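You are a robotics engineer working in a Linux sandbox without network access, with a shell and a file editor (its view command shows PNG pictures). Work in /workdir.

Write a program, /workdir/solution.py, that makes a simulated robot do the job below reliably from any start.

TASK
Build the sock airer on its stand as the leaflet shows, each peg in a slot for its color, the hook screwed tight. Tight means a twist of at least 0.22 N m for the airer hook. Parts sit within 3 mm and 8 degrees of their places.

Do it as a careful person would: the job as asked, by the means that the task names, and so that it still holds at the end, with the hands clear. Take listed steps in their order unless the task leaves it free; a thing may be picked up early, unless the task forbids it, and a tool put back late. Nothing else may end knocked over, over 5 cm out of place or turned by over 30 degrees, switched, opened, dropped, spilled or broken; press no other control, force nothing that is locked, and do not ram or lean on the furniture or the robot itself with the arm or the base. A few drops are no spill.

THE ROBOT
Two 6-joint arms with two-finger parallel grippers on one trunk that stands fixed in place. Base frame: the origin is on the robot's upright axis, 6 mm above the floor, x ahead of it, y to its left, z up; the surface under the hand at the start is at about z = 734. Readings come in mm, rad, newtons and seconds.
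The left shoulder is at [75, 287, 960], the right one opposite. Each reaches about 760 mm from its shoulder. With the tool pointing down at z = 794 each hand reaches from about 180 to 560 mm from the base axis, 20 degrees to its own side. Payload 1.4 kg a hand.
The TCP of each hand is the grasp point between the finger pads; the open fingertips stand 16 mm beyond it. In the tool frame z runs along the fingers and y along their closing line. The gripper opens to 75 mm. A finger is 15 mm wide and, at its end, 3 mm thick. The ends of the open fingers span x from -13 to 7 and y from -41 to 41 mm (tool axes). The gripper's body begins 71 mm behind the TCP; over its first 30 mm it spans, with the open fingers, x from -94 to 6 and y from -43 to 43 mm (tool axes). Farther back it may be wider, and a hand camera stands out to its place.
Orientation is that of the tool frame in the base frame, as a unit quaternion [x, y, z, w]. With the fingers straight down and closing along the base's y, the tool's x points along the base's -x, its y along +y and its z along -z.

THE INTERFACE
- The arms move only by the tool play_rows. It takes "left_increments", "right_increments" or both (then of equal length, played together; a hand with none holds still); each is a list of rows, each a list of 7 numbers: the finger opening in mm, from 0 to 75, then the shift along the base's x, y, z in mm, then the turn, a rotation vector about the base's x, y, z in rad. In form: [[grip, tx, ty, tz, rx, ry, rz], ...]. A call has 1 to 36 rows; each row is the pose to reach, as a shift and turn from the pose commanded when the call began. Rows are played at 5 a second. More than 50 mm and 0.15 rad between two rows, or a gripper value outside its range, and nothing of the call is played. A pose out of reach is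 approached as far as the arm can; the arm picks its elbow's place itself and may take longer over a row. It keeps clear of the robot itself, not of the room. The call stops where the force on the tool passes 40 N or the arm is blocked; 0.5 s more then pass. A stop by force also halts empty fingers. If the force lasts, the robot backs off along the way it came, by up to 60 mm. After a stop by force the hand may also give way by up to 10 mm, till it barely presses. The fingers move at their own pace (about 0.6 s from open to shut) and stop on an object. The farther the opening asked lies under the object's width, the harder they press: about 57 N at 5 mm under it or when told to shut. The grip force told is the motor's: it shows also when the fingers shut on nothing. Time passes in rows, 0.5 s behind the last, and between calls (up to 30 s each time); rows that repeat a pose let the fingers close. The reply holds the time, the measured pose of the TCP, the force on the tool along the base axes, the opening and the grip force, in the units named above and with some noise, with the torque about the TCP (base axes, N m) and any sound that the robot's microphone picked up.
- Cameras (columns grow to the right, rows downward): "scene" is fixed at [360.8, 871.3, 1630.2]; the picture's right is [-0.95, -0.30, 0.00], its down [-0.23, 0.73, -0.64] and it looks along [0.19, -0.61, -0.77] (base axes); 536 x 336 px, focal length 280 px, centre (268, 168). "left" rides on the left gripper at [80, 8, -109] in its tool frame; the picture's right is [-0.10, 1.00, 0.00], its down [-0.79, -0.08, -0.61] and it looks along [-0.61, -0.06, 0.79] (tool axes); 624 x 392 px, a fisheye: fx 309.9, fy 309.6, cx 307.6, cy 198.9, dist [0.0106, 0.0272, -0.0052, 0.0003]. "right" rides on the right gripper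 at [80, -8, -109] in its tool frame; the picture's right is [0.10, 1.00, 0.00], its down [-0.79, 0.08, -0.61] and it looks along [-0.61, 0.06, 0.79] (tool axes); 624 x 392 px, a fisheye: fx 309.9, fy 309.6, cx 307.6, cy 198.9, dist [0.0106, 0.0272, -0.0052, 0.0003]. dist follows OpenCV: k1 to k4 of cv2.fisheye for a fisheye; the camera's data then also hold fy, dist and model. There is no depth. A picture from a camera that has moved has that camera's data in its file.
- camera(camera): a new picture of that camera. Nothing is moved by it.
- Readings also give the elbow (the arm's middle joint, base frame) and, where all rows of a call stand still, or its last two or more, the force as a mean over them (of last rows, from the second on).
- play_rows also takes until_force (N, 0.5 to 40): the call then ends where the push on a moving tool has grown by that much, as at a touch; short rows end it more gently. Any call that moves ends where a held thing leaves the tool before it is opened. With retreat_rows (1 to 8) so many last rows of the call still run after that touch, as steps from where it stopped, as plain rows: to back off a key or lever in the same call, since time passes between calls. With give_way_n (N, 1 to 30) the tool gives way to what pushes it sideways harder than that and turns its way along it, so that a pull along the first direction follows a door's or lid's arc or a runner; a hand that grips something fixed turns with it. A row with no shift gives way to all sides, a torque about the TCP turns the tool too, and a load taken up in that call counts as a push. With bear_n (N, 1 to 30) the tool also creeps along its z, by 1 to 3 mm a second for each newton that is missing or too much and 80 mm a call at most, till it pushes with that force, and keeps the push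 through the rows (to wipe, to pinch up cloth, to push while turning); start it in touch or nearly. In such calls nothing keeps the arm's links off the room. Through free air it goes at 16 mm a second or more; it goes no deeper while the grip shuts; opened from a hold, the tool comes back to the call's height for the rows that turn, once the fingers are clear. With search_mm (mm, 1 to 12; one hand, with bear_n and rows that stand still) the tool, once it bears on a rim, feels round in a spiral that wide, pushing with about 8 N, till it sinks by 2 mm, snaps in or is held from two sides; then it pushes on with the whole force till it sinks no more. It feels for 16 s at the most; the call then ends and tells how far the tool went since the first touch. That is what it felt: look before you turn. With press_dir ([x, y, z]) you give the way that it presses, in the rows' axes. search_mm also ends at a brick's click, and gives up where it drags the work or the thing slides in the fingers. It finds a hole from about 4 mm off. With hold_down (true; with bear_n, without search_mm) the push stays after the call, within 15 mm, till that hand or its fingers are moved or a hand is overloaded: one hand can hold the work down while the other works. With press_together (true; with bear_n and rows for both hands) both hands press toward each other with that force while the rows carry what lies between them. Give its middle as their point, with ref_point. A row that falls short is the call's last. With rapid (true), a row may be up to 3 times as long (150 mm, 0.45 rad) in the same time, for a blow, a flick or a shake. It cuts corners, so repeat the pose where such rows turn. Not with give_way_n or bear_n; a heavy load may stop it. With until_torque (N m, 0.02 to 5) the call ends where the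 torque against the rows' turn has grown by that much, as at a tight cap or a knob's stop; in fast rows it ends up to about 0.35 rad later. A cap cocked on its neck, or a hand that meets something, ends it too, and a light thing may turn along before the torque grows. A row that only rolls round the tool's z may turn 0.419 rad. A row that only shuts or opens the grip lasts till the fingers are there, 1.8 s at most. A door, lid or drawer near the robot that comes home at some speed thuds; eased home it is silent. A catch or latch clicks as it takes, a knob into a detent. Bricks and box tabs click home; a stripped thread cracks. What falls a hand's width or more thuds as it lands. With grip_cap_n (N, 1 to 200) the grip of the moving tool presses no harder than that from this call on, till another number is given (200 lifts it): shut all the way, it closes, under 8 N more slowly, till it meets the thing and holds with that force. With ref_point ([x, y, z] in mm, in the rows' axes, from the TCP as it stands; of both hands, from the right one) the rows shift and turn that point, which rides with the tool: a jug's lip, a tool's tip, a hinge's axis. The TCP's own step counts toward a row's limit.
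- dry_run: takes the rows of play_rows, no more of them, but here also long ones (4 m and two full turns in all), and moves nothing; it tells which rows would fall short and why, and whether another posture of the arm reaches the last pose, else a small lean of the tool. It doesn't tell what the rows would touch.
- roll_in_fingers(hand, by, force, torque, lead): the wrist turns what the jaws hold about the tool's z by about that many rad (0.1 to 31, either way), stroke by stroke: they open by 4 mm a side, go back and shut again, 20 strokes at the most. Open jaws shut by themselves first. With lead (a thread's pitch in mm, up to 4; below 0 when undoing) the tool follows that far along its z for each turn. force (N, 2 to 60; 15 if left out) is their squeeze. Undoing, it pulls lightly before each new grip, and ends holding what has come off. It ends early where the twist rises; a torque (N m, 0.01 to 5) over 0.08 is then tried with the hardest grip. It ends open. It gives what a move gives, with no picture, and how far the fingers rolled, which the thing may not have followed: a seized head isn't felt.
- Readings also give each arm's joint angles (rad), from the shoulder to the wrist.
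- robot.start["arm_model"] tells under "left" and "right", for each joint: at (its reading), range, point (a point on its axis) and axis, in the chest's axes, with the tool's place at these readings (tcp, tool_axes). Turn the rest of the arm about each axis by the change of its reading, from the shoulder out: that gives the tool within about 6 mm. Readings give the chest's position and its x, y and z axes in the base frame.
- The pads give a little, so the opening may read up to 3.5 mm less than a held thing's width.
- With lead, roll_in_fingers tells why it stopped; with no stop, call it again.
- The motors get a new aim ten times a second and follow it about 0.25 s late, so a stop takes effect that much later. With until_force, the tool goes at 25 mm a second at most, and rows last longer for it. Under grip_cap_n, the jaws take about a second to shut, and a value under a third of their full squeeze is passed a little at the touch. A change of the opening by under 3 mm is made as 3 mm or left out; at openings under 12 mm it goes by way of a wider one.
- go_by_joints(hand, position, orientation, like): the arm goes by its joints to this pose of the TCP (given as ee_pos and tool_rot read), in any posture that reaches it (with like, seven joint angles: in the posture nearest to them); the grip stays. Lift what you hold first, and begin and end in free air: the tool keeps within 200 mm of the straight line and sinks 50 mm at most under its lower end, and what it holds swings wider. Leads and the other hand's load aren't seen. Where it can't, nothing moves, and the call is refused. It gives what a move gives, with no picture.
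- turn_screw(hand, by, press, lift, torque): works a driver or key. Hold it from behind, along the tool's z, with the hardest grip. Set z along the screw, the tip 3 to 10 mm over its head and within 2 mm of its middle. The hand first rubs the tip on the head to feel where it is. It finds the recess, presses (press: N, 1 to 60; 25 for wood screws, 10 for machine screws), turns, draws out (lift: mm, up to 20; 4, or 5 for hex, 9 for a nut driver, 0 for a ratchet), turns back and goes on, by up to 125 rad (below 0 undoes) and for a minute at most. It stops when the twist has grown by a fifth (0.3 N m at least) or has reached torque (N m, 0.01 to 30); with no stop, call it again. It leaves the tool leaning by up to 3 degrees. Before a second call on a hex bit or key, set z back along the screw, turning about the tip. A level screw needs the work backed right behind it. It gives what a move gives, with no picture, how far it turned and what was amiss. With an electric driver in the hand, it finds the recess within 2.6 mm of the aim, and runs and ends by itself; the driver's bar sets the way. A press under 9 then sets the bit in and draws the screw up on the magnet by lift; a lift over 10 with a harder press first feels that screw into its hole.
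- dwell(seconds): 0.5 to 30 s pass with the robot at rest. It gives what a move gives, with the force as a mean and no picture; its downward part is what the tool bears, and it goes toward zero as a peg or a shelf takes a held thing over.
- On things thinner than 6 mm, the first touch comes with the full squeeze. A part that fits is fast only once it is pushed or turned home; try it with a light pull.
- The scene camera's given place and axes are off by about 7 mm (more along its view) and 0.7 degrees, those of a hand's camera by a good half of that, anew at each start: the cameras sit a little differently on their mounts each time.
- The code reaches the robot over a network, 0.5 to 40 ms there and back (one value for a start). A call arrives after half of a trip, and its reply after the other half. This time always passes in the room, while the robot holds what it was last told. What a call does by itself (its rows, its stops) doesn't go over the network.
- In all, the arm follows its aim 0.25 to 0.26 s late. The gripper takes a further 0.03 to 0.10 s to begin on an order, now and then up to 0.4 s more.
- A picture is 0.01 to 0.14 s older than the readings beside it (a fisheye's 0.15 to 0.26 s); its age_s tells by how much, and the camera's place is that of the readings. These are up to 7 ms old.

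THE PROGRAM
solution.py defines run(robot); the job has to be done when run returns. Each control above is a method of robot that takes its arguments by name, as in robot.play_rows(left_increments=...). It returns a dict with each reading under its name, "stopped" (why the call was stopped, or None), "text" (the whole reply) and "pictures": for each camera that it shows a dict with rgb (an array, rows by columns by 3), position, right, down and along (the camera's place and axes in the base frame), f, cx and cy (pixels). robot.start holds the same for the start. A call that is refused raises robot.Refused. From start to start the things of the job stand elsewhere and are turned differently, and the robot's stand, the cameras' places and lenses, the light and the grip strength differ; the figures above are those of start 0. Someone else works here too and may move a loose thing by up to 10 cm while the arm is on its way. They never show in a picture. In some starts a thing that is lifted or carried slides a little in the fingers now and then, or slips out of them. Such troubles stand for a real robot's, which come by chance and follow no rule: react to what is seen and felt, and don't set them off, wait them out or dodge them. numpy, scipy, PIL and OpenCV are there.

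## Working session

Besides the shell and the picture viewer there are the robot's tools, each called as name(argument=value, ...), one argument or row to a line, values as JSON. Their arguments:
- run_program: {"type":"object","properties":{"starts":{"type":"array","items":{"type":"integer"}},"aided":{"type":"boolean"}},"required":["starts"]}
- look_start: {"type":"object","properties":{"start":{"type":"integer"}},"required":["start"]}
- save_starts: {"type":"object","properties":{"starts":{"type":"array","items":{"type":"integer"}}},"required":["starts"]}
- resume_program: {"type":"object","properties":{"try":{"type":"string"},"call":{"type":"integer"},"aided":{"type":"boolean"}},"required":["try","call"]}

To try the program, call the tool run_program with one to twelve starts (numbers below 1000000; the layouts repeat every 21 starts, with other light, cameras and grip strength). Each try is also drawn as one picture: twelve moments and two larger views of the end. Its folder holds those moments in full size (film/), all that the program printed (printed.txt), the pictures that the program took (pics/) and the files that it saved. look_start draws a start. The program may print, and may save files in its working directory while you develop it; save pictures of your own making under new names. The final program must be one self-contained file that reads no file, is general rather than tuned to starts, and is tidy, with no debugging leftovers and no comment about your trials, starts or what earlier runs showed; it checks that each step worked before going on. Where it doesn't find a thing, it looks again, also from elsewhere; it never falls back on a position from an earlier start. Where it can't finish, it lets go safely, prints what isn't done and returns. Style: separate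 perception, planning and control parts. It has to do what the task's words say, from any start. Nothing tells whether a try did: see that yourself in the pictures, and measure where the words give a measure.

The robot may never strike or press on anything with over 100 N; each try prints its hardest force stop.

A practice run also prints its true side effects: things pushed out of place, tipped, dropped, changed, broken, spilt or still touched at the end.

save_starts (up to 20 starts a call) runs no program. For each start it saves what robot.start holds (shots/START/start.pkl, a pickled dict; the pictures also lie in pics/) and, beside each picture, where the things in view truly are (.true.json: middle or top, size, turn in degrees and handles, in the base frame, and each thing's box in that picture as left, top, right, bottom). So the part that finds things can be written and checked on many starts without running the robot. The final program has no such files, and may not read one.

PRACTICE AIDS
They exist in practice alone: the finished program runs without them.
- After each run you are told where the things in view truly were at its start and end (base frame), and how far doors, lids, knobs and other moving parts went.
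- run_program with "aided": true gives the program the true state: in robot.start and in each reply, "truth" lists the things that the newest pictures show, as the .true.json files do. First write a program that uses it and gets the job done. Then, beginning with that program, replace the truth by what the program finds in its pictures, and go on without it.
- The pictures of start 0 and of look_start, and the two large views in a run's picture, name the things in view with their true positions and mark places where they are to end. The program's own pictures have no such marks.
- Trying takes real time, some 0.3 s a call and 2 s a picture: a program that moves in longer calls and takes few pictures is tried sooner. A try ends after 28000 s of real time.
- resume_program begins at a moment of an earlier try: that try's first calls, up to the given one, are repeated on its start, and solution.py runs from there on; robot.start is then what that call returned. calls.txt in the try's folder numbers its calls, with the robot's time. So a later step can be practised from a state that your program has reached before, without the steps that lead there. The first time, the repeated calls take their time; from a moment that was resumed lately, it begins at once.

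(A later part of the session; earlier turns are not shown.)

```bash
cd /workdir && cat src/m_builder.py
```

```text
# =============================================================================
# The porter: gets a part to where it is wanted, whatever happens on the way.
# =============================================================================

BAR_SEATS = [flat_pose((x, 0, SPINE_HEIGHT), math.pi / 2) for x in (0, -NOTCH_PITCH, NOTCH_PITCH)]
SPINE_SEAT, COVER_SEAT = pose(Z * POST_TOP), pose(Z * (SPINE_HEIGHT + BAR_HEIGHT))
HOOK_SEAT = pose(Z * (SPINE_HEIGHT + BAR_HEIGHT + COVER_HEIGHT))
THREAD_LEAD_IN, PERCH = 3.0, 55.0
SQUARE_TOLERANCE, STAND_PLAY = 1.0 * DEG, 0.7 * DEG
TRUNK_DOUBT = 4.0
TIME_ALLOWED = 4500.0


class Porter(Worker):
    def ghosts(self):
        """The airer's frame as it will stand."""
        world = self.world
        spine = world.placed(self.stand, SPINE_SEAT)
        parts = [(SPINE, np.eye(4)), (COVER, COVER_SEAT)] + [(BAR, seat) for seat in BAR_SEATS]
        return [(shape, spine @ world.sized(seat), world.scale) for shape, seat in parts]

    def under_airer(self, shape, place):
        points = apply(place, shape_balls(shape, self.world.scale)[:, :3])
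        points[:, 2] = self.world.table + POST_TOP + SPINE_HEIGHT
        return Space(0, self.ghosts(), fixtures=()).box_distances(points).min() < 30

    def room_around(self, body, solids=()):
        """For each cell of the table, how far it is from the rim, from other bodies and from the hull of these solids."""
        world, top, free = self.world, self.top, self.table_top.copy()
        for other in world.bodies:
            if other is not body and (other.parent is None or other in self.pegs):
                free &= ~top.footprint(*world.solid(other))
        if solids:
            free &= ~top.region(np.vstack([apply(t, shape_balls(shape, scale)[:, :3]) for shape, t, scale in solids]))
        return cv2.distanceTransform(free.astype(np.uint8), cv2.DIST_L2, 5) * top.CELL

    # ----- stations

    def source(self, body):
        place = self.world.pose_of(body)
        upright = place[2, 2] > UPRIGHT
        depth = PEG_REACH * self.world.scale if upright and body in self.pegs else np.clip(body.local[2, 3] - 20, 0, 35)
        return Station(body.parent, body.local, place, depth, play=HOOK_PLAY if upright and body is self.hook else JAW_PLAY, body=body)

    def seats(self, parent, local, depth, yaws=(0, math.pi)):
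        turned = [local @ flat_pose((0, 0, 0), yaw) for yaw in yaws]
        return [Station(parent, one, self.world.placed(parent, one), depth * self.world.scale, rest=one) for one in turned]

    def cover_seats(self, parent, spine):
        """A cover that can't be put on at one go is laid on the bars beside its seat, where it can be taken anew in any way."""
        seats = self.seats(parent, spine @ COVER_SEAT, STUD_TOP - COVER_SEAT[2, 3])
        for offset in (-PERCH, PERCH) if self.cover.parent is not self.spine else ():
            seats += [replace(seat, cost=REGRASP_COST + 3) for seat in self.seats(parent, spine @ shifted(COVER_SEAT, Y * offset), 0)]
        return seats

    def slot_seats(self, parent, slot):
        """A peg may be let go before it is right down; it stays there and can be pressed home."""
        seats = self.seats(parent, slot, PEG_REACH)
        for seat, height in itertools.product(seats[:], (8, 16, 25, 34)):
            local = shifted(seat.rest, Z * height)
            seats.append(Station(parent, local, self.world.placed(parent, local), seat.depth - height, 2 + height / 30, rest=seat.rest))
        return seats

    def spare_slots(self):
        """Only the rack's: a peg that is pulled out of the airer lifts that off its stand."""
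        return [seat for slot, _ in RACK_SLOTS if not self.peg_in(self.rack, pose(slot)) for seat in self.seats(self.rack, pose(slot), PEG_REACH)]

    def stud_seats(self, parent, spine):
        """The hook is started on the stud with as long a turn as can be."""
        seats = []
        for turn in (175, 135, 100, 70):
            for seat in self.seats(parent, spine @ pose(Z * (STUD_TOP - THREAD_LEAD_IN)), THREAD_LEAD_IN, np.arange(0, 360, 15) * DEG):
                seat.turn, seat.cost, seat.play = turn * DEG, (175 - turn) / 50, HOOK_PLAY
                seats.append(seat)
        return seats

    def stops(self, body, attitudes, count=200):
        """Free places on the table, away from where the airer stands."""
        world = self.world
        attitudes = [resting(body.shape, world.scale, r, np.zeros(2)) for r in attitudes]
        found = free_places(self.top, self.room_around(body, self.ghosts()), shape_balls(body.shape, world.scale), attitudes, self.hands, count)
        play = HOOK_PLAY if body is self.hook and attitudes[0][2, 2] > UPRIGHT else JAW_PLAY
        return [Station(None, local, world.placed(None, local), play=play,
                        cost=0.03 * max(0, 45 - left) + norm((local - world.pose_of(body))[:2, 3]) / 800) for local, left in found]

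    def standing_stops(self, up):
        """Places where the lying hook can be stood up; it may be let go leaning a little."""
        stops = self.stops(self.hook, [rot(unit(np.cross(up, Z)) * lean * DEG) for lean in (0, -8, 8, -15, 15)], 600)
        for stop in stops:
            stop.cost += 15 * (1 - stop.local[2, 2])
            stop.righted = self.world.placed(None, settled(HOOK, self.world.scale, stop.local))
        return stops

    # ----- routes

    def plan(self, sources, goals, aside=False):
        """The legs that take one of the sources' bodies to a goal. With `aside`, the last leg has to wait until the frame stands."""
        world, body, arms = self.world, sources[0].body, list(self.hands)
        holder = self.hands.get(body.parent)
        attitude = (holder.taken_from if holder else sources[0].place)[:3, :3]
        upright = attitude[2, 2] > UPRIGHT
        grasps = Grasps.of(pinches_of(body.shape, world.scale, attitude[2]) + ([holder.grasp] if holder else []),
                           [] if upright else pinches_of(body.shape, world.scale, Z))
        without = [body] if all(source.body is body for source in sources) else []
        space, later = self.space(without), self.space(without, self.ghosts()) if aside else None
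        waiting = [replace(source, cost=source.cost + 3 * OVERHANG_COST * self.under_airer(body.shape, source.place))
                   for source in sources if not holder] if aside else sources
        cost, legs = plan_route(arms, grasps, later or space, waiting, goals)
        if cost > REGRASP_COST + 1 and not (holder and legs):
            stops = self.spare_slots() if body in self.pegs else []
            if body is self.hook and not upright:
                stops += self.standing_stops(attitude[2])
            if not (body in self.pegs and upright):
                stops += self.stops(body, [settled(body.shape, world.scale, pose(r=attitude))[:3, :3]])
            cost, legs = min((cost, legs), plan_route(arms, grasps, space, sources, goals, stops, later), key=lambda route: route[0])
            if not legs and isinstance(body.parent, Body):
                cost, legs = plan_route(arms, grasps, space, sources, goals, stops, reserve=0.5)
        note('route', body.name, '%.1f' % cost, [(leg.arm.side, '%.0f' % np.degrees(np.arccos(-leg.grasp[2, 2])), 'w%.0f' % leg.width, leg.grasp[:3, 3], leg.goal.place[:3, 3], leg.goal.cost) for leg in legs])
        return legs

    def slide(self, body, goals, aside):
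        """Pushes a part that no hand can take toward a place where one can. The hook rolls as it likes, and is just brought nearer."""
        source, room, moves = self.source(body), self.room_around(body), 1 if body is self.hook else 4
        routes = push_routes(list(self.hands), self.space([body]), self.world.solid(body), lambda points: room[self.top.cells(points)], moves)
        if not routes:
            raise Stuck(f'no hand gets at the {body.name}')
        options = [replace(source, place=place, cost=cost, push=push) for cost, place, push in routes]
        legs = self.plan(options, goals, aside) if moves > 1 else []
        push = (legs[0].source if legs else options[0]).push
        note('push', push.contact, push.way, push.in_loop, push.touch[0].side)
        self.shove(body, push)

    def advance(self, bodies, goals, aside=False):
        """Moves one of the bodies one leg toward a goal. Returns it if it has got there or, with `aside`, can wait where it is."""
        astray = [body for body in bodies if not self.knows(body) or isinstance(body.parent, Arm) or body.local[2, 2] < 0.99]
        bodies = sorted(astray, key=self.knows)[-1:] or bodies
        self.find(bodies[0])
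        goals = goals()
        legs = self.plan([self.source(body) for body in bodies], goals, aside)
        if not legs:
            if isinstance(bodies[0].parent, Arm):
                self.set_down(self.hands[bodies[0].parent])
            elif bodies[0].parent:
                raise Stuck(f'no hand gets the {bodies[0].name} to its place')
            else:
                self.slide(bodies[0], goals, aside)
            return None
        if aside and len(legs) == 1:
            return bodies[0]
        hand, body, goal = self.hands[legs[0].arm], legs[0].source.body, legs[0].goal
        if not hand.held:
            hand.taken_from = legs[0].source.place
            with self.attempt_at(legs[0].source.place @ legs[0].grasp):
                self.take(hand, legs[0])
            if not plan_route([hand.arm], Grasps.of([hand.grasp]), self.space(), [self.source(body)], [goal])[1]:
                goal = next((leg.goal for leg in self.plan([self.source(body)], goals, aside)), goal)
        self.deliver(hand, goal)
        return body if goal in goals else None

    def deliver(self, hand, goal):
        with self.attempt_at(goal.place @ hand.hold):
            self.put(hand, goal)
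            self.let_go(hand, goal)

    @contextlib.contextmanager
    def attempt_at(self, tool):
        try:
            yield
        except Trouble:
            self.mishaps.append(tool)
            raise

    def set_down(self, hand):
        """Lays what a hand holds on the table, as it comes."""
        world, body = self.world, hand.held
        attitudes = [rot(Y * pitch * DEG) @ DOWN @ body.local[:3, :3] for pitch in range(-50, 21, 10)]
        stops = self.stops(body, attitudes, 400)
        for stop in stops:
            stop.cost += apply(stop.local, body.shape.bounds.mean((0, 1)))[2] / 10
        legs = plan_route([hand.arm], Grasps.of([hand.grasp]), self.space(), [self.source(body)], stops)[1]
        if not legs:
            raise Stuck(f'there is no room to put the {body.name} down')
        self.deliver(hand, legs[0].goal)

    def insist(self, step, tries=12):
        """Repeats a step until it returns something."""
        reason = 'it takes too many moves'
        for attempt in range(tries):
            if attempt > 1 and max(hand.reply['time_s'] for hand in self.hands.values()) > TIME_ALLOWED:
                raise OutOfTime(f'time is up and {reason}')
            try:
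                result = step()
                if result:
                    return result
            except (Trouble, self.robot.Refused) as trouble:
                reason = trouble
                print(f'Trying again: {trouble}')
                self.back_off()
        raise Stuck(reason)

    def back_off(self):
        for hand in set(self.hands.values()) - self.parked:
            if self.space().clearance(hand.tool, self.balls(hand)) < 20:
                with contextlib.suppress(Trouble, self.robot.Refused):
                    hand.rise(HOVER + 8)


# =============================================================================
# The builder: the leaflet's steps.
# =============================================================================

class Builder(Porter):
    hook_is_tight = False

    def check_site(self):
        self.insist(lambda: self.survey() or True, 3)
        trunk = Space(-np.inf, [], fixtures=[(pose(SLAB[0]), SLAB[1])])
        for shape, place, scale in self.ghosts():
            if trunk.box_distances(apply(place, scale * shape.filling(3000))).min() < -TRUNK_DOUBT:
                raise Stuck("the stand is so near that the robot's trunk is in the airer's way")

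    def clear_site(self):
        """Moves the loose parts to where they can be taken from once the frame stands over the table."""
        def bar_seats():
            return [one for seat in BAR_SEATS for one in self.seats(self.stand, SPINE_SEAT @ seat, STUD_TOP - seat[2, 3])]

        waiting = [(self.hook, lambda: self.stud_seats(self.stand, SPINE_SEAT)), *((bar, bar_seats) for bar in self.bars),
                   (self.cover, lambda: self.cover_seats(self.stand, SPINE_SEAT))]
        for body, goals in 2 * waiting:
            with contextlib.suppress(Stuck):
                self.insist(lambda: self.advance([body], goals, aside=True), 7)
            self.empty_hands()

    def fit_spine(self):
        self.insist(lambda: self.advance([self.spine], lambda: self.seats(self.stand, SPINE_SEAT, POST_PIN_TOP - POST_TOP)))

    def fit_bars(self):
        bars = list(self.bars)
        for seat, top in zip(BAR_SEATS, (STUD_TOP, SIDE_PIN_TOP, SIDE_PIN_TOP)):
            bars.remove(self.insist(lambda: self.advance(bars, lambda: self.seats(self.spine, seat, top - SPINE_HEIGHT))))

    def fit_cover(self):
        cover = self.cover
        self.insist(lambda: self.advance([cover], lambda: self.cover_seats(self.spine, np.eye(4))) and abs(cover.local[1, 3]) < PERCH / 2)

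    @contextlib.contextmanager
    def at_hook(self):
        """Gives the hand, the grasp and the run of yaws for turning the hook; afterwards looks how it sits."""
        world = self.world
        plan = plan_strokes(list(self.hands), self.space([self.hook]), world.placed(self.spine, HOOK_SEAT)[:3, 3] + 2 * Z, world.scale)
        if not plan:
            raise Stuck('no hand can turn the hook')
        note('strokes', plan[0].side, np.degrees(np.arccos(-plan[1][2, 2])), np.degrees(plan[3:]))
        hand, self.hook_is_tight = self.hands[plan[0]], False
        try:
            yield hand, *plan[1:]
        finally:
            hand.rise(HOVER + 8)
            self.confirm(hand, self.hook)

    def screw_hook(self):
        hook = self.hook
        if not (self.knows(hook) and hook.parent is self.spine or self.advance([hook], lambda: self.stud_seats(self.spine, np.eye(4)))):
            return False
        with self.at_hook() as plan:
            tight = any(self.stroke(*plan) for _ in range(25))
        self.hook_is_tight = tight and hook.local[2, 3] - HOOK_SEAT[2, 3] < SEAT_TOLERANCE
        return self.hook_is_tight

    def fit_hook(self):
        self.insist(lambda: self.hook_is_tight or self.screw_hook())

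    def turn_loop_aside(self, pegs, seats):
        """Unscrews the hook a little if that lets the fingers straddle its loop on the way to a slot. Tells whether it did."""
        hook, local = self.hook, self.hook.local
        angle = (math.pi / 2 - yaw_of(local)) % math.pi
        if abs(wrap(angle, math.pi)) < 8 * DEG or not all(map(self.knows, [hook, *pegs])):
            return False
        hook.local = local @ flat_pose((0, 0, 0), angle)
        legs = self.plan([self.source(peg) for peg in pegs], seats)
        hook.local = local
        if legs:
            with self.at_hook() as plan:
                self.stroke_back(angle, *plan)
        return bool(legs)

    def fill_slot(self, parent, slot, pegs, last_resort):
        """Does the next thing that it takes to get one of the pegs right down into a slot. Returns the peg once it is."""
        for peg in pegs:
            self.find(peg)
        peg = self.peg_in(parent, slot)
        if not peg or self.pride(peg) > PEG_REACH - LOOSE_LENGTH:
            try:
                self.advance([peg] if peg else pegs, lambda: self.slot_seats(parent, slot))
            except Stuck:
                if not (last_resort and self.turn_loop_aside(pegs[:1], self.slot_seats(parent, slot))):
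                    raise
        elif self.pride(peg) > SEAT_TOLERANCE:
            self.press_home(peg)
        else:
            return peg
        return None

    def fit_pegs(self, colour):
        """Fills the slots of one colour from the back to the front. In a second round, the rack has room to pass a peg from hand to hand."""
        def order(entry):
            x, y, _ = (inv(self.bench()) @ self.world.placed(*entry[:2]))[:3, 3]
            return 0.2 * abs(x) - y

        slots = [entry[:2] for entry in sorted(self.slots(), key=order) if entry[2] == colour]
        spare = [peg for peg in self.pegs if peg.shape is PEGS[colour]]
        for last_resort, slot in itertools.product((False, True), slots):
            spare = [peg for peg in spare if not any(self.peg_in(*one) is peg for one in slots)]
            pegs = [self.peg_in(*slot)] if self.peg_in(*slot) else spare
            try:
                if pegs:
                    self.insist(lambda: self.fill_slot(*slot, pegs, last_resort), 16)
            except Stuck as reason:
                print(f'Leaving a slot for later: {reason}')
                self.empty_hands()
                spare = [peg for peg in spare if self.knows(peg) and peg.parent is self.rack]
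        self.fit_hook()

    def open_slots(self):
        """Looks the airer over, and counts the slots without a peg of their colour right down."""
        world = self.world
        self.shake_frame()
        views = [view for x in (-80, 80) for view in self.look_around(apply(self.bench(), (x, 0, POST_TOP + STUD_TOP)), 3)]
        for peg in self.pegs:
            if self.knows(peg) and peg.parent and peg.root is self.stand:
                parent, slot = peg.parent, self.slot_of(peg)
                world.lose(peg)
                self.find_in_slot(peg, parent, slot, views)
                note('inspected', self.knows(peg), peg.local[:3, 3])
        pegs = [(self.peg_in(parent, slot), colour) for parent, slot, colour in self.slots() if colour]
        return sum(not peg or peg.shape is not PEGS[colour] or self.pride(peg) > SEAT_TOLERANCE for peg, colour in pegs)

    def make_good(self):
        for attempt in range(3):
            count = self.open_slots()
            if not count:
                return
            for colour in PEGS if attempt < 2 else ():
                self.fit_pegs(colour)
        raise Stuck(f'{count} of the slots lack their peg')

    def square_bar(self, bar):
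        """Turns a bar to the middle of its play in the notch, if the pegs have left it askew. Tells whether it is there."""
        world, askew = self.world, wrap(yaw_of(bar.local) - math.pi / 2, math.pi)
        note('askew %.2f' % (askew / DEG))
        if abs(askew) < SQUARE_TOLERANCE:
            return True
        square = bar.local @ flat_pose((0, 0, 0), -askew - STAND_PLAY * np.sign(askew))
        station = Station(self.spine, square, world.placed(self.spine, square), play=2 * JAW_PLAY, body=bar)
        grasps = Grasps.of([one for one in pinches_of(BAR, world.scale, Z) if abs(one[0][0, 3]) > 0.8 * OUTER_SLOT * world.scale])
        legs = plan_route(list(self.hands), grasps, self.space([bar]), [station], [station])[1]
        if not legs or not self.knows(bar):
            raise Stuck('no hand gets at it')
        with self.attempt_at(station.place @ legs[0].grasp):
            self.guide(legs[0])
        return False

    def square_bars(self):
        for bar in self.bars:
            with contextlib.suppress(Stuck, OutOfTime):
                self.insist(lambda: self.square_bar(bar), 3)

    def empty_hands(self):
        for hand in self.hands.values():
            self.insist(lambda: not hand.held or self.set_down(hand), 4)

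    def withdraw(self):
        self.empty_hands()
        for hand in self.hands.values():
            self.insist(lambda: self.park(hand) or True, 3)

    def steps(self):
        return [('looking round', self.check_site), ('clearing the site', self.clear_site), ('the spine on the stand', self.fit_spine),
                ('the cross bars', self.fit_bars), ('the cover strip', self.fit_cover), ('the hook screwed tight', self.fit_hook),
                ('the yellow pegs', lambda: self.fit_pegs(YELLOW)), ('the blue pegs', lambda: self.fit_pegs(BLUE)),
                ('the red pegs', lambda: self.fit_pegs(RED)), ('every peg seen in its slot', self.make_good),
                ('the cross bars set square', self.square_bars)]


def run(robot):
    builder = Builder(robot)
    steps = builder.steps()
    try:
        while steps:
            steps[0][1]()
            print(f'Done: {steps.pop(0)[0]}')
    except Exception as reason:  # whatever it is, the hands still have to let go and clear
        note(__import__('traceback').format_exc())
        print(f'Not done, as {reason}: ' + ', '.join(name for name, _ in steps))
    try:
        builder.withdraw()
    except (Stuck, OutOfTime) as reason:
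        print(f'The hands are not clear, as {reason}')
```

```bash
cd /workdir && cat src/j_control.py
```

```text
# =============================================================================
# Control: one hand's moves, on soft joints with friction.
# =============================================================================

MOST_ROWS = 36
VERTICAL_STIFFNESS = 0.33  # N per mm
HOME_PUSH, HARDEST_PUSH, SURE_TIP_PUSH, HARDEST_TIP_PUSH = 12.0, 20.0, 8.0, 11.0
MOST_LEAN, ROCKING = 4 * DEG, 3.5 * DEG


class Trouble(Exception):
    """A step that didn't work out and can be tried again."""


class Stuck(Exception):
    """A step that can't be done."""


class OutOfTime(Exception):
    """The job has met with too much trouble to go on."""


class Hand:
    def __init__(self, robot, world, side):
        self.robot, self.world, self.side, self.arm = robot, world, side, world.arms[side]
        self.reply, self.grip = robot.start, FULL_GAP
        self.view = self.held = self.held_width = self.planned = self.first_hold = self.taken_from = None
        self.aim, self.aim_is_sure = self.arm.joints_from(robot.start), True
        world.postures[self.arm] = Posture(self.aim, np.zeros(6), robot.start[side + '_finger_gap'])
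        data = robot.start['pictures'][side]
        axes = Rotation.from_matrix(np.array([data['right'], data['down'], data['along']]).T).as_matrix()
        self.arm.camera_mount = inv(self.arm.fk(self.aim)) @ pose(data['position'], axes)
        self.lens = Lens(data)

    @property
    def q(self):
        return self.world.postures[self.arm].q

    @property
    def gap(self):
        return self.world.postures[self.arm].gap

    @property
    def tool(self):
        return self.world.tool(self.arm)

    @property
    def hold(self):
        """The tool's pose in the held part's frame. A peg may lean about its tip, so that the tool keeps the attitude planned for it."""
        tool, tip = inv(self.held.local), -Z * PEG_REACH * self.world.scale
        lean = rotvec(self.planned[:3, :3] @ tool[:3, :3].T) * (self.held.shape in PEGS.values())
        return pose(tip, rot(unit(lean) * min(norm(lean), MOST_LEAN))) @ pose(-tip) @ tool

    @property
    def grasp(self):
        return self.hold, 0.0, self.held_width

    def look(self):
        data = self.robot.camera(camera=self.side)['pictures'][self.side]
        return View(self.arm, self.world.postures[self.arm], Picture(data, self.arm.mount(), self.gap))

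    def read(self, reply, commanded=()):
        """Takes in the reply to a move through these postures."""
        before, q = self.world.postures[self.arm], self.arm.joints_from(reply)
        last_way = before.last_way
        for step in (np.diff(commanded, axis=0) if np.abs(q - before.q).max() > 0.05 and len(commanded) > 1 else [q - before.q]):
            last_way = np.clip(last_way + step / 0.0015, -1, 1)
        self.reply, self.world.postures[self.arm] = reply, Posture(q, last_way, reply[self.side + '_finger_gap'])
        if reply['stopped'] or 'out of reach' in reply['text']:
            self.aim, self.aim_is_sure = q - self.arm.lead_for(q, reply[self.side + '_ft_force']), False
        if self.held and self.gap < self.held_width - 4.5:
            body, self.held = self.held, None
            self.world.lose(body)
            raise Trouble(f'the {body.name} slipped out of the fingers')

    def play(self, aims, **options):
        """Plays rows that command these postures. Only a stop that was asked for may cut them short."""
        for first in range(0, len(aims), MOST_ROWS):
            part, here = aims[first:first + MOST_ROWS], self.arm.fk(self.aim)
            rows = [[float(self.grip), *difference(t, here).tolist()] for t in self.arm.fk(part)]
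            reply = self.robot.play_rows(**{self.side + '_increments': rows}, **options)
            self.aim = part[-1]
            self.read(reply, part)
            if reply['stopped'] and 'until_torque' in options:
                return
            if reply['stopped']:
                raise Trouble(reply['stopped'])

    def realign(self):
        """After a stop or a shortfall the robot's command is known only roughly; this sets it anew, in free air."""
        if not self.aim_is_sure or norm(self.exerted([0, 1, 2])) > 8:
            q, t = self.q, self.arm.fk(self.q)
            with contextlib.suppress(self.robot.Refused):
                reply = self.robot.go_by_joints(hand=self.side, position=t[:3, 3].tolist(), like=list(self.reply[self.side + '_joint angles']),
                                                orientation=Rotation.from_matrix(t[:3, :3]).as_quat().tolist())
                note('realigned', (self.arm.joints_from(reply) - q) / DEG)
                self.aim, self.aim_is_sure = q, True
                self.read(reply)

    def travel(self, waypoints):
        self.realign()
        path = joint_line(self.arm, [self.aim, *waypoints[1:]])
        self.play(np.r_[path[:-1], np.linspace(path[-2] if len(path) > 1 else self.aim, path[-1], 6)[[3, 5]]])
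        self.realign()
        if norm((self.arm.fk(self.q) - self.arm.fk(path[-1]))[:3, 3]) > 30:
            raise Trouble(f'the {self.side} arm fell short')

    def set_grip(self, gap, **options):
        self.grip = float(np.clip(gap, 0, FULL_GAP))
        self.play(np.array([self.aim] * 3), **options)

    def exerted(self, components):
        """The force or twist that best explains by how much the command leads, friction included."""
        leads = self.arm.jacobian(self.q)[components] / STIFFNESS / FRICTION_LEAD
        return np.linalg.lstsq(leads.T, (self.aim - self.q) / FRICTION_LEAD, rcond=None)[0]

    @property
    def push(self):
        return -self.exerted([0, 1, 2])[2]

    @property
    def twist(self):
        return self.exerted([0, 1, 2, 5])[3]

    def line_to(self, tool, step):
        d = difference(tool, self.tool)
        rows = max(1, math.ceil(max(norm(d[:3]) / step, norm(d[3:]) / 0.08)))
        return [nudged(self.tool, d * (k + 1) / rows) for k in range(rows)]

    def glide(self, tools, push=0.0, twist=0.0, pulls=0.0, **options):
        """Moves through these true poses, pushing down so hard and allowing for the joints' friction."""
        q = self.arm.readings_for(np.array([self.tool, *tools]))
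        q += self.q - q[0]
        leads = [self.arm.lead_for(one, force, twist) for one, force in zip(q[1:], np.broadcast_to(pulls - push * Z, (len(tools), 3)))]
        self.play_smoothly(q[1:] + leads + FRICTION_LEAD * np.tanh(np.diff(q, axis=0) / 0.004), **options)

    def play_smoothly(self, aims, **options):
        aims = np.clip(self.arm.bent(aims), self.arm.low, self.arm.high)
        self.play(joint_line(self.arm, [self.aim, *aims], 14, 0.12), **options)

    def move_to(self, tool, push=0.0, step=10.0):
        self.glide(self.line_to(tool, step), push)

    def press(self, push):
        """Pushes straight down where the tool is, and no longer to any side."""
        self.glide([self.tool], push)

    def nudge(self, d, step=10.0):
        """Shifts and turns the command, which goes on leading as it does."""
        q = self.arm.readings_for(np.array([self.tool, *self.line_to(nudged(self.tool, d), step)]))
        self.play_smoothly(self.aim + q[1:] - q[0])

    def settle(self, tool, tolerance=0.5, tries=7):
        """Works the tool up to a pose against the joints' friction. Tells whether it got there."""
        for attempt in range(tries + 1):
            d = difference(tool, self.tool)
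            if max(norm(d[:2]), abs(d[2]) / 2.5, 100 * norm(d[3:])) < tolerance * (1 + attempt / 10):
                return True
            if attempt == tries or (attempt and norm(self.exerted([0, 1, 2])) > 6):
                break
            self.nudge(d * (1 if norm(d[:3]) > 5 else 0.6))
        return norm(d[:3]) < 2.5

    def lower(self, tool, tip, guided, push, enough=0.0):
        """Goes down toward a pose until it stops, and returns the height left.

        Until pins or a slot take over at the height `guided`, it steers the point `tip` of the tool frame.
        """
        patience = 0.6
        for _ in range(45):
            d = difference(tool @ pose(tip), self.tool @ pose(tip))
            height = -d[2]
            if height < enough and guided:
                break
            if self.push > 3.0 or height < 0:
                before = self.tool[2, 3]
                self.nudge(np.r_[0, 0, min(0, (self.push - push) / VERTICAL_STIFFNESS), 0, 0, 0])
                if before - self.tool[2, 3] < 2 or height < 1.5:
                    break
            elif height > guided - 3:
                waiting = 0 < height - guided < 4 and guided and norm(d[:2]) + 50 * abs(d[5]) > patience
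                patience += 0.07 * waiting
                down = 0.3 if waiting else np.clip((height - guided) / 2, 2.5, 8)
                self.nudge(difference(nudged(self.tool @ pose(tip), np.r_[0.6 * d[:2], -down, 0.5 * d[3:]]) @ pose(-tip), self.tool))
            else:
                self.nudge(np.r_[0, 0, -min(height + 4, 14), 0, 0, 0], 5)
        return self.tool[2, 3] - tool[2, 3]

    def rub(self, tool, push, widest):
        """Circles about a pose under a light push until the tool sinks or has strayed that far."""
        self.press(push)
        height, turn = self.tool[2, 3] - tool[2, 3], np.arange(1, 9) / 8
        for lap in range(1, 9):
            circle = (lap + turn) * np.exp(2j * math.pi * turn)
            self.glide(shifted(tool, np.c_[circle.real, circle.imag, np.full(8, height)]), push)
            if self.tool[2, 3] - tool[2, 3] < height - 2.5 or norm((self.tool - tool)[:2, 3]) > widest:
                break

    def rock(self, push):
        """Sways the tool round and round under a push, which frees a peg that has jammed askew."""
        ways, pivot = np.r_[ring(1, 0, 6), ring(1, 0, 6), ring(0.5, 0, 4), np.zeros((2, 3))], self.tool[:3, 3] - 25 * Z
        self.glide([pose(pivot, rot(ROCKING * np.cross(Z, way))) @ shifted(self.tool, -pivot) for way in ways], push, pulls=2.5 * ways)

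    def push_home(self, tool, loose, no_farther=False):
        """Pushes down to a pose against a snug fit, and on until it sinks no more. Above the height `loose` nothing should resist."""
        def height():
            return self.tool[2, 3] - tool[2, 3]

        before, push, lowest = np.inf, HOME_PUSH, 3 if no_farther else -20
        for _ in range(20):
            if height() < max(lowest, -8) or self.push > 10 or self.push > 7 and (height() > loose or before - height() < 5):
                break
            before = height()
            self.move_to(shifted(tool, Z * (before - 9)), max(self.push, 1.0), 3.5)
        before = np.inf
        for _ in range(10):
            if not lowest < height() < loose:
                break
            self.rock(push)
            note('rocked %.0f N' % push, 'to %.1f' % height())
            if before - height() < 0.8:
                if height() < 0 or push >= HARDEST_PUSH:
                    break
                push += 4
            before = height()

    def bear_down(self, tool):
        """Presses something down to a pose with the fingertips. As they may slide off, they press no harder than they must."""
        push, height = 3.5, self.tool[2, 3] - tool[2, 3]
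        while height > -16 and push < np.interp(height, (-6, 0), (SURE_TIP_PUSH, HARDEST_TIP_PUSH)):
            aim = shifted(tool, Z * (height - 3))
            wiggle = shifted(aim, np.r_[ring(2, 0, 8), [0 * Z]]) if push > 6 and height > 2 else ()
            self.glide([*self.line_to(aim, 2.0), *wiggle], push)
            height, before = self.tool[2, 3] - tool[2, 3], height
            push += before - height < 3
        note('bore %.1f N to %.1f' % (push, height))
        self.press(0.0)

    def is_caught(self):
        """Tells whether the tool stays put when it pulls lightly to either side."""
        start, q = self.tool, self.q
        for pull in (2, 3, 4, -2, -3, -4):
            self.play_smoothly(np.array([q + self.arm.lead_for(q, pull * start[:3, 1] - 1.5 * Z)]))
            if abs((self.tool - start)[:3, 3] @ start[:3, 1]) > 5:
                return False
        self.play_smoothly(np.array([q + self.arm.lead_for(q, -1.5 * Z)]))
        return True

    def rise(self, height):
        self.move_to(shifted(self.tool, Z * height), -1.0 if self.held else 0.0)
```

```bash
cd /workdir && grep -n "def plan_strokes" -A32 src/h_grasps.py && grep -n "def plan_touch" -A22 src/h_grasps.py && grep -n "def slack" -A10 src/c_arm.py && grep -n "def bent" -A10 src/c_arm.py && grep -n "LEAST_ELBOW\|least_elbow" src/*.py
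```

```text
192:def plan_strokes(arms, space, centre, scale):
193-    """For the knob of a hook at this place: the arm, the grasp and the run of yaws that turn it farthest at one go."""
194-    yaws, best = np.arange(0, 360, 6) * DEG, (-np.inf, None)
195-    for arm, (grasp, cost, width) in itertools.product(arms, pinches_of(HOOK, scale, Z)):
196-        if grasp[1, 1] < 0.99:
197-            continue
198-        tools = poses(centre, turns(2, yaws)) @ grasp
199-        free = strain(arm, tools) < 1.45
200-        free[free] = [room_for(space, arm, width + HOOK_PLAY, tool, 0) > 2 for tool in tools[free]]
201-        runs = [np.argmin(np.r_[np.roll(free, -k), False]) for k in range(len(yaws))]
202-        k = np.argmax(runs)
203-        span = (runs[k] - 1) * yaws[1]
204-        if span > 0.6 and min(span, math.pi) - cost > best[0]:
205-            spare = max(0, span - math.pi - 0.2) / 2
206-            best = min(span, math.pi) - cost, (arm, grasp, width, yaws[k] + spare, yaws[k] + span - spare)
207-    return best[1]
208-
209-
210-def plan_touch(arms, space, points, way, beside=None):
211-    """The arm and the pose in which shut fingers best touch one of the points from above and can follow a way from there.
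212-
213-    What is in the space `beside` has to be missed only at the start.
214-    """
215-    pitch, lean, roll = grid(np.arange(-32, 65, 6) * DEG, np.arange(-30, 31, 15) * DEG, np.arange(-90, 91, 45) * DEG)
216-    options = []
217-    for arm, (rank, point) in itertools.product(arms, enumerate(points)):
218-        r = turns(2, math.atan2(*(point - arm.foot)[1::-1])) @ turns(1, -pitch) @ turns(0, lean) @ turns(2, roll) @ DOWN
219-        tools = poses(point + np.outer(np.abs(r[:, 2]) @ (TIP_HALF_WIDTH, 2, 0), Z) - (TIP_REACH - 0.5) * r[..., 2], r)
220-        costs = strain(arm, shifted(tools, np.array([0 * Z, Z * HOVER, way, way + Z * HOVER])[:, None]), 0.5).max(0)
221-        costs += 0.15 * rank + 1 + r[:, 2, 2] + 0.2 * np.abs(roll) + 0.3 * space.risk(tools)
222-        options += [(cost, arm, tool) for cost, tool in zip(costs, tools) if np.isfinite(cost)]
223-    for _, arm, tool in sorted(options, key=lambda option: option[0]):
224-        balls = gripper_balls(0, arm.sign)
210:def plan_touch(arms, space, points, way, beside=None):
211-    """The arm and the pose in which shut fingers best touch one of the points from above and can follow a way from there.
212-
213-    What is in the space `beside` has to be missed only at the start.
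214-    """
215-    pitch, lean, roll = grid(np.arange(-32, 65, 6) * DEG, np.arange(-30, 31, 15) * DEG, np.arange(-90, 91, 45) * DEG)
216-    options = []
217-    for arm, (rank, point) in itertools.product(arms, enumerate(points)):
218-        r = turns(2, math.atan2(*(point - arm.foot)[1::-1])) @ turns(1, -pitch) @ turns(0, lean) @ turns(2, roll) @ DOWN
219-        tools = poses(point + np.outer(np.abs(r[:, 2]) @ (TIP_HALF_WIDTH, 2, 0), Z) - (TIP_REACH - 0.5) * r[..., 2], r)
220-        costs = strain(arm, shifted(tools, np.array([0 * Z, Z * HOVER, way, way + Z * HOVER])[:, None]), 0.5).max(0)
221-        costs += 0.15 * rank + 1 + r[:, 2, 2] + 0.2 * np.abs(roll) + 0.3 * space.risk(tools)
222-        options += [(cost, arm, tool) for cost, tool in zip(costs, tools) if np.isfinite(cost)]
223-    for _, arm, tool in sorted(options, key=lambda option: option[0]):
224-        balls = gripper_balls(0, arm.sign)
225-        path = shifted(tool, np.r_[np.linspace(way, 0 * Z, 2 + int(norm(way) / 20)), [Z * HOVER, way + Z * HOVER]])
226-        if all(space.clearance(one, balls[balls[:, 2] < 3]) > 3.5 for one in path) and not (beside and beside.clearance(tool, balls) < -2.5):
227-            return arm, tool
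228-    return None
229-
230-
231-def free_places(top, room, balls, attitudes, arms, count):
232-    """Poses for a part on the table, picked from all over the cells that have room and are in easy reach; with each, the room it leaves."""
163:    def slack(self, q):
164-        """How far the joints stay inside their ranges."""
165-        return np.minimum(q - self.low, self.high - q).min(-1)
166-
167-    def self_room(self, q):
168-        """How far wrist and hand keep from the trunk, the arm's base and the upper arm."""
169-        t, chain = self.fk(q), self.chain(q)
170-        hand = (HAND_BULK[:, :3] * (1, self.sign, 1)) @ np.swapaxes(t[..., :3, :3], -1, -2) + t[..., None, :3, 3]
171-        points, shoulder = np.concatenate([chain[..., 2:, :], hand], -2), chain[..., :1, :]
172-
173-        def from_limb(limb):
105:    def bent(self, q):
106-        """The postures, with the tool pulled in a little where the arm is stretched."""
107-        return np.where(q[..., 2:3] < ELBOW_BENT, self.ik(self.fk(q), ELBOW_BENT), q)
108-
109-    def jacobian(self, q):
110-        """The tool's shift in m and turn in rad for each rad of each joint."""
111-        t = self.fk(q + np.r_[np.zeros((1, 6)), 1e-5 * np.eye(6)])
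112-        spin = t[1:, :3, :3] @ t[0, :3, :3].T
113-        return np.c_[(t[1:, :3, 3] - t[0, :3, 3]) / 1000, spin[:, 2, 1], spin[:, 0, 2], spin[:, 1, 0]].T * 1e5
114-
115-    def lead_for(self, q, force, twist=0.0):
src/c_arm.py:86:    def ik(self, t, least_elbow=-np.inf):
src/c_arm.py:100:        elbow = np.maximum(elbow, least_elbow)
src/g_space.py:118:def viewpoints(arm, lens, point, distance, roll=None, least_elbow=0.6):
src/g_space.py:129:    return q[(arm.slack(q) > 0.1) & (q[:, 2] > least_elbow) & (arm.self_room(q) > 40)]
src/k_scout.py:244:        options = viewpoints(arm, hand.lens, apply(world.pose_of(self.stand), Z * POST_TOP / 2), 170, least_elbow=0.45)
```

```bash
cd /workdir && ls runs | tail -12 && grep -n "force" runs/049_start79/log.txt | head -5 && cat lg.sh l2.sh && cat exp.py
```

```text
047_start31
047_start34
047_start35
047_start37
048_start42
048_start45
049_start21
049_start55
049_start56
049_start58
049_start76
049_start79
1492:  call 1099 play_rows stopped in row 1 (left hand): the force on the tool passed its limit at 40 N (the readings are from after the stop); the commanded pose is now the measured one stopped in row 1 (left hand): the force on the tool passed its limit at 40 N (the readings are from after the stop); the commanded pose is now the measured one
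1505:PRINT 1108 Trying again: stopped in row 1 (left hand): the force on the tool passed its limit at 40 N (the readings are from after the stop); the commanded pose is now the measured one
#!/bin/bash
# lg.sh run from to
f=$(ls -d /workdir/runs/$1*|head -1)/log.txt
awk -v a=${2:-0} -v b=${3:-99999} '{ if ($1=="play"||$1=="look"||$1=="call") n=$2; if (n>=a && n<=b) print }' $f | sed 's/  */ /g; s/\[ /[/g; s/array//g; s/ \]/]/g' | cut -c1-${4:-190}
#!/bin/bash
# notes only, plus BAD looks
/workdir/lg.sh $1 ${2:-0} ${3:-99999} ${4:-150} | grep -v "^ play\|^ truth\|^ grip True [0-3]\.\|^ gave\|^ loop" | awk '$1!="look" || $4=="BAD"'
import sys
sys.path.insert(0,'/workdir')
from harness import *
globals().update({k:v for k,v in A.__dict__.items() if not k.startswith('_') and k!='run'})
U=np.r_[1,1,1,DEG,DEG,DEG]
def verbose(rob):
    play=Hand.play
    def play2(h,aims,**k):
        t=h.reply['time_s'];r=play(h,aims,**k);log('   play',rob.calls,len(aims),'%.1fs'%(h.reply['time_s']-t),'tool',h.tool[:3,3],'f',h.exerted([0,1,2]),'tw %.2f/%.2f'%(h.twist,-h.reply[h.side+'_ft_torque'][2]),'F',np.array(h.reply[h.side+'_ft_force']),'gap',h.gap,k or '',r or '');return r
    Hand.play=play2
```

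```bash
cd /workdir && ./lg.sh 049_start79 1088 1104 210 | grep -v truth; grep -n "def strain" -A14 src/h_grasps.py; grep -n "ELBOW_BENT" src/*.py; sed -n 112,125p src/c_arm.py
```

```text
 look 1088 l 0.63 cross:65/0.29/22/0.55 d1.7 cross:59/0.75/10/0.30 d1.9 cover:123/0.60/17/0.24 d1.7
 loop -2 0.29 z 37.9
 play 1089 3 3.9s tool [573.9 57.8 871.8] f [0.2 -0.1 -0.5] tw 0.02/-0.02 F [-1.1 1.2 0.1] gap 27.2 
 play 1090 30 10.2s tool [585.5 65.9 871.6] f [-0.6 0.3 -1.3] tw -0.23/-0.03 F [-0.8 0.3 1.9] gap 27.2 {'until_torque': 0.2} 
 play 1091 1 0.8s tool [585.6 66.5 871.3] f [-0.1 -0.1 -0.7] tw -0.04/-0.07 F [-5.8 0.8 -1.2] gap 27.2 
 play 1092 3 2.2s tool [585.4 66.2 871.3] f [-0.1 0.2 -0.4] tw -0.04/0.05 F [-0.2 0. -0.1] gap 58.2 
 play 1093 21 4.7s tool [577. 44.2 872.8] f [0.2 -0.1 0.1] tw 0.15/0.01 F [-2.4 1.8 -0.4] gap 58.2 
 look 1094 l 0.58 spine:40/0.53/8/0.75 d5.6 cross:76/0.51/8/0.88 d5.3
 loop 16 0.28 z 37.4
 play 1095 2 3.0s tool [576.9 45.1 870.] f [1. -0.1 -0.8] tw 0.00/0.04 F [-3.8 4.9 0.2] gap 58.2 
 play 1096 3 1.9s tool [576.9 44.5 869.4] f [-0.4 0.1 -0.2] tw 0.17/-0.00 F [0.6 -0.8 0.3] gap 26.5 
 play 1098 53 14.2s tool [587.1 66.1 870.] f [-1.1 0.4 -1.5] tw -0.34/-0.07 F [5.1 -1. 2.3] gap 26.4 {'until_torque': 0.2} 
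 call 1099 play_rows stopped in row 1 (left hand): the force on the tool passed its limit at 40 N (the readings are from after the stop); the commanded pose is now the measured one stopped in row 1 (left hand):
 play 1100 5 1.5s tool [588.7 64.9 890.4] f [-0.8 0.8 1.9] tw 0.02/0.04 F [2.6 -2.8 -3.7] gap 26.5 
 look 1101 l BAD 0.00 
realigned [0.1 0.7 0.1 0.2 0.1 -0.2]
 play 1103 18 4.2s tool [544.9 55.2 935.1] f [0.4 -0.3 0.2] tw -0.01/-0.04 F [4.4 -2.9 1.6] gap 75.0 
 look 1104 l 0.80 
96:def strain(arm, tools, reserve=1.0):
97-    """What speaks against these tool poses; infinite out of reach. The reserve is for a part that shifts in the fingers."""
98-    q = arm.readings_for(tools, 1)
99-    slack, lean = arm.slack(q), np.abs(q[..., 4] - math.pi / 2)
100-    wrist, room = np.linalg.norm((arm.chain(q)[..., 3, :] - arm.foot)[..., :2], axis=-1), np.zeros(slack.shape)
101-    room[slack > 0] = arm.self_room(q[slack > 0])
102-    cost = 2 * np.maximum(0, 0.9 - q[..., 2]) + 3 * np.maximum(0, 0.25 - slack) + 0.3 * lean ** 2 + 3 * np.maximum(0, lean - 1)
103-    within = (slack > 0.02 + 0.04 * reserve) & (q[..., 2] > ELBOW_BENT + 0.12 * reserve) & (wrist > 170) & (room > 17 + 8 * reserve)
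104-    return np.where(within, cost + 0.04 * np.maximum(0, 60 - room), np.inf)
105-
106-
107-def room_for(space, arm, gap, tool, lift):
108-    """The gripper's clearance at a pose and straight above it. The fingertips may come a little closer."""
109-    balls = gripper_balls(gap, arm.sign)
110-    tips = balls[:, 2] > 8
src/c_arm.py:7:ELBOW_MIN, ELBOW_BENT = 0.2, 0.4  # near the straight elbow, the joints don't follow a pose well
src/c_arm.py:107:        return np.where(q[..., 2:3] < ELBOW_BENT, self.ik(self.fk(q), ELBOW_BENT), q)
src/h_grasps.py:103:    within = (slack > 0.02 + 0.04 * reserve) & (q[..., 2] > ELBOW_BENT + 0.12 * reserve) & (wrist > 170) & (room > 17 + 8 * reserve)
        spin = t[1:, :3, :3] @ t[0, :3, :3].T
        return np.c_[(t[1:, :3, 3] - t[0, :3, 3]) / 1000, spin[:, 2, 1], spin[:, 0, 2], spin[:, 1, 0]].T * 1e5

    def lead_for(self, q, force, twist=0.0):
        """By how much the command has to lead for the tool to exert a force, and a twist about the upright."""
        return self.jacobian(q).T @ np.r_[force, 0, 0, twist] / STIFFNESS

    def loads(self, q):
        """Roughly what gravity loads each joint with, in N m."""
        shoulder, elbow, fore, wrist = np.moveaxis(self.chain(q), -2, 0)
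        t = self.fk(q)
        hand = t[..., :3, 3] + t[..., :3, :3] @ (-35, 0, -90)
        frame = turns(2, -self.sign * q[..., 0])
        yaw_axis = self.sign * (frame @ turns(1, q[..., 1:4].sum(-1) - math.pi))[..., 0]
```

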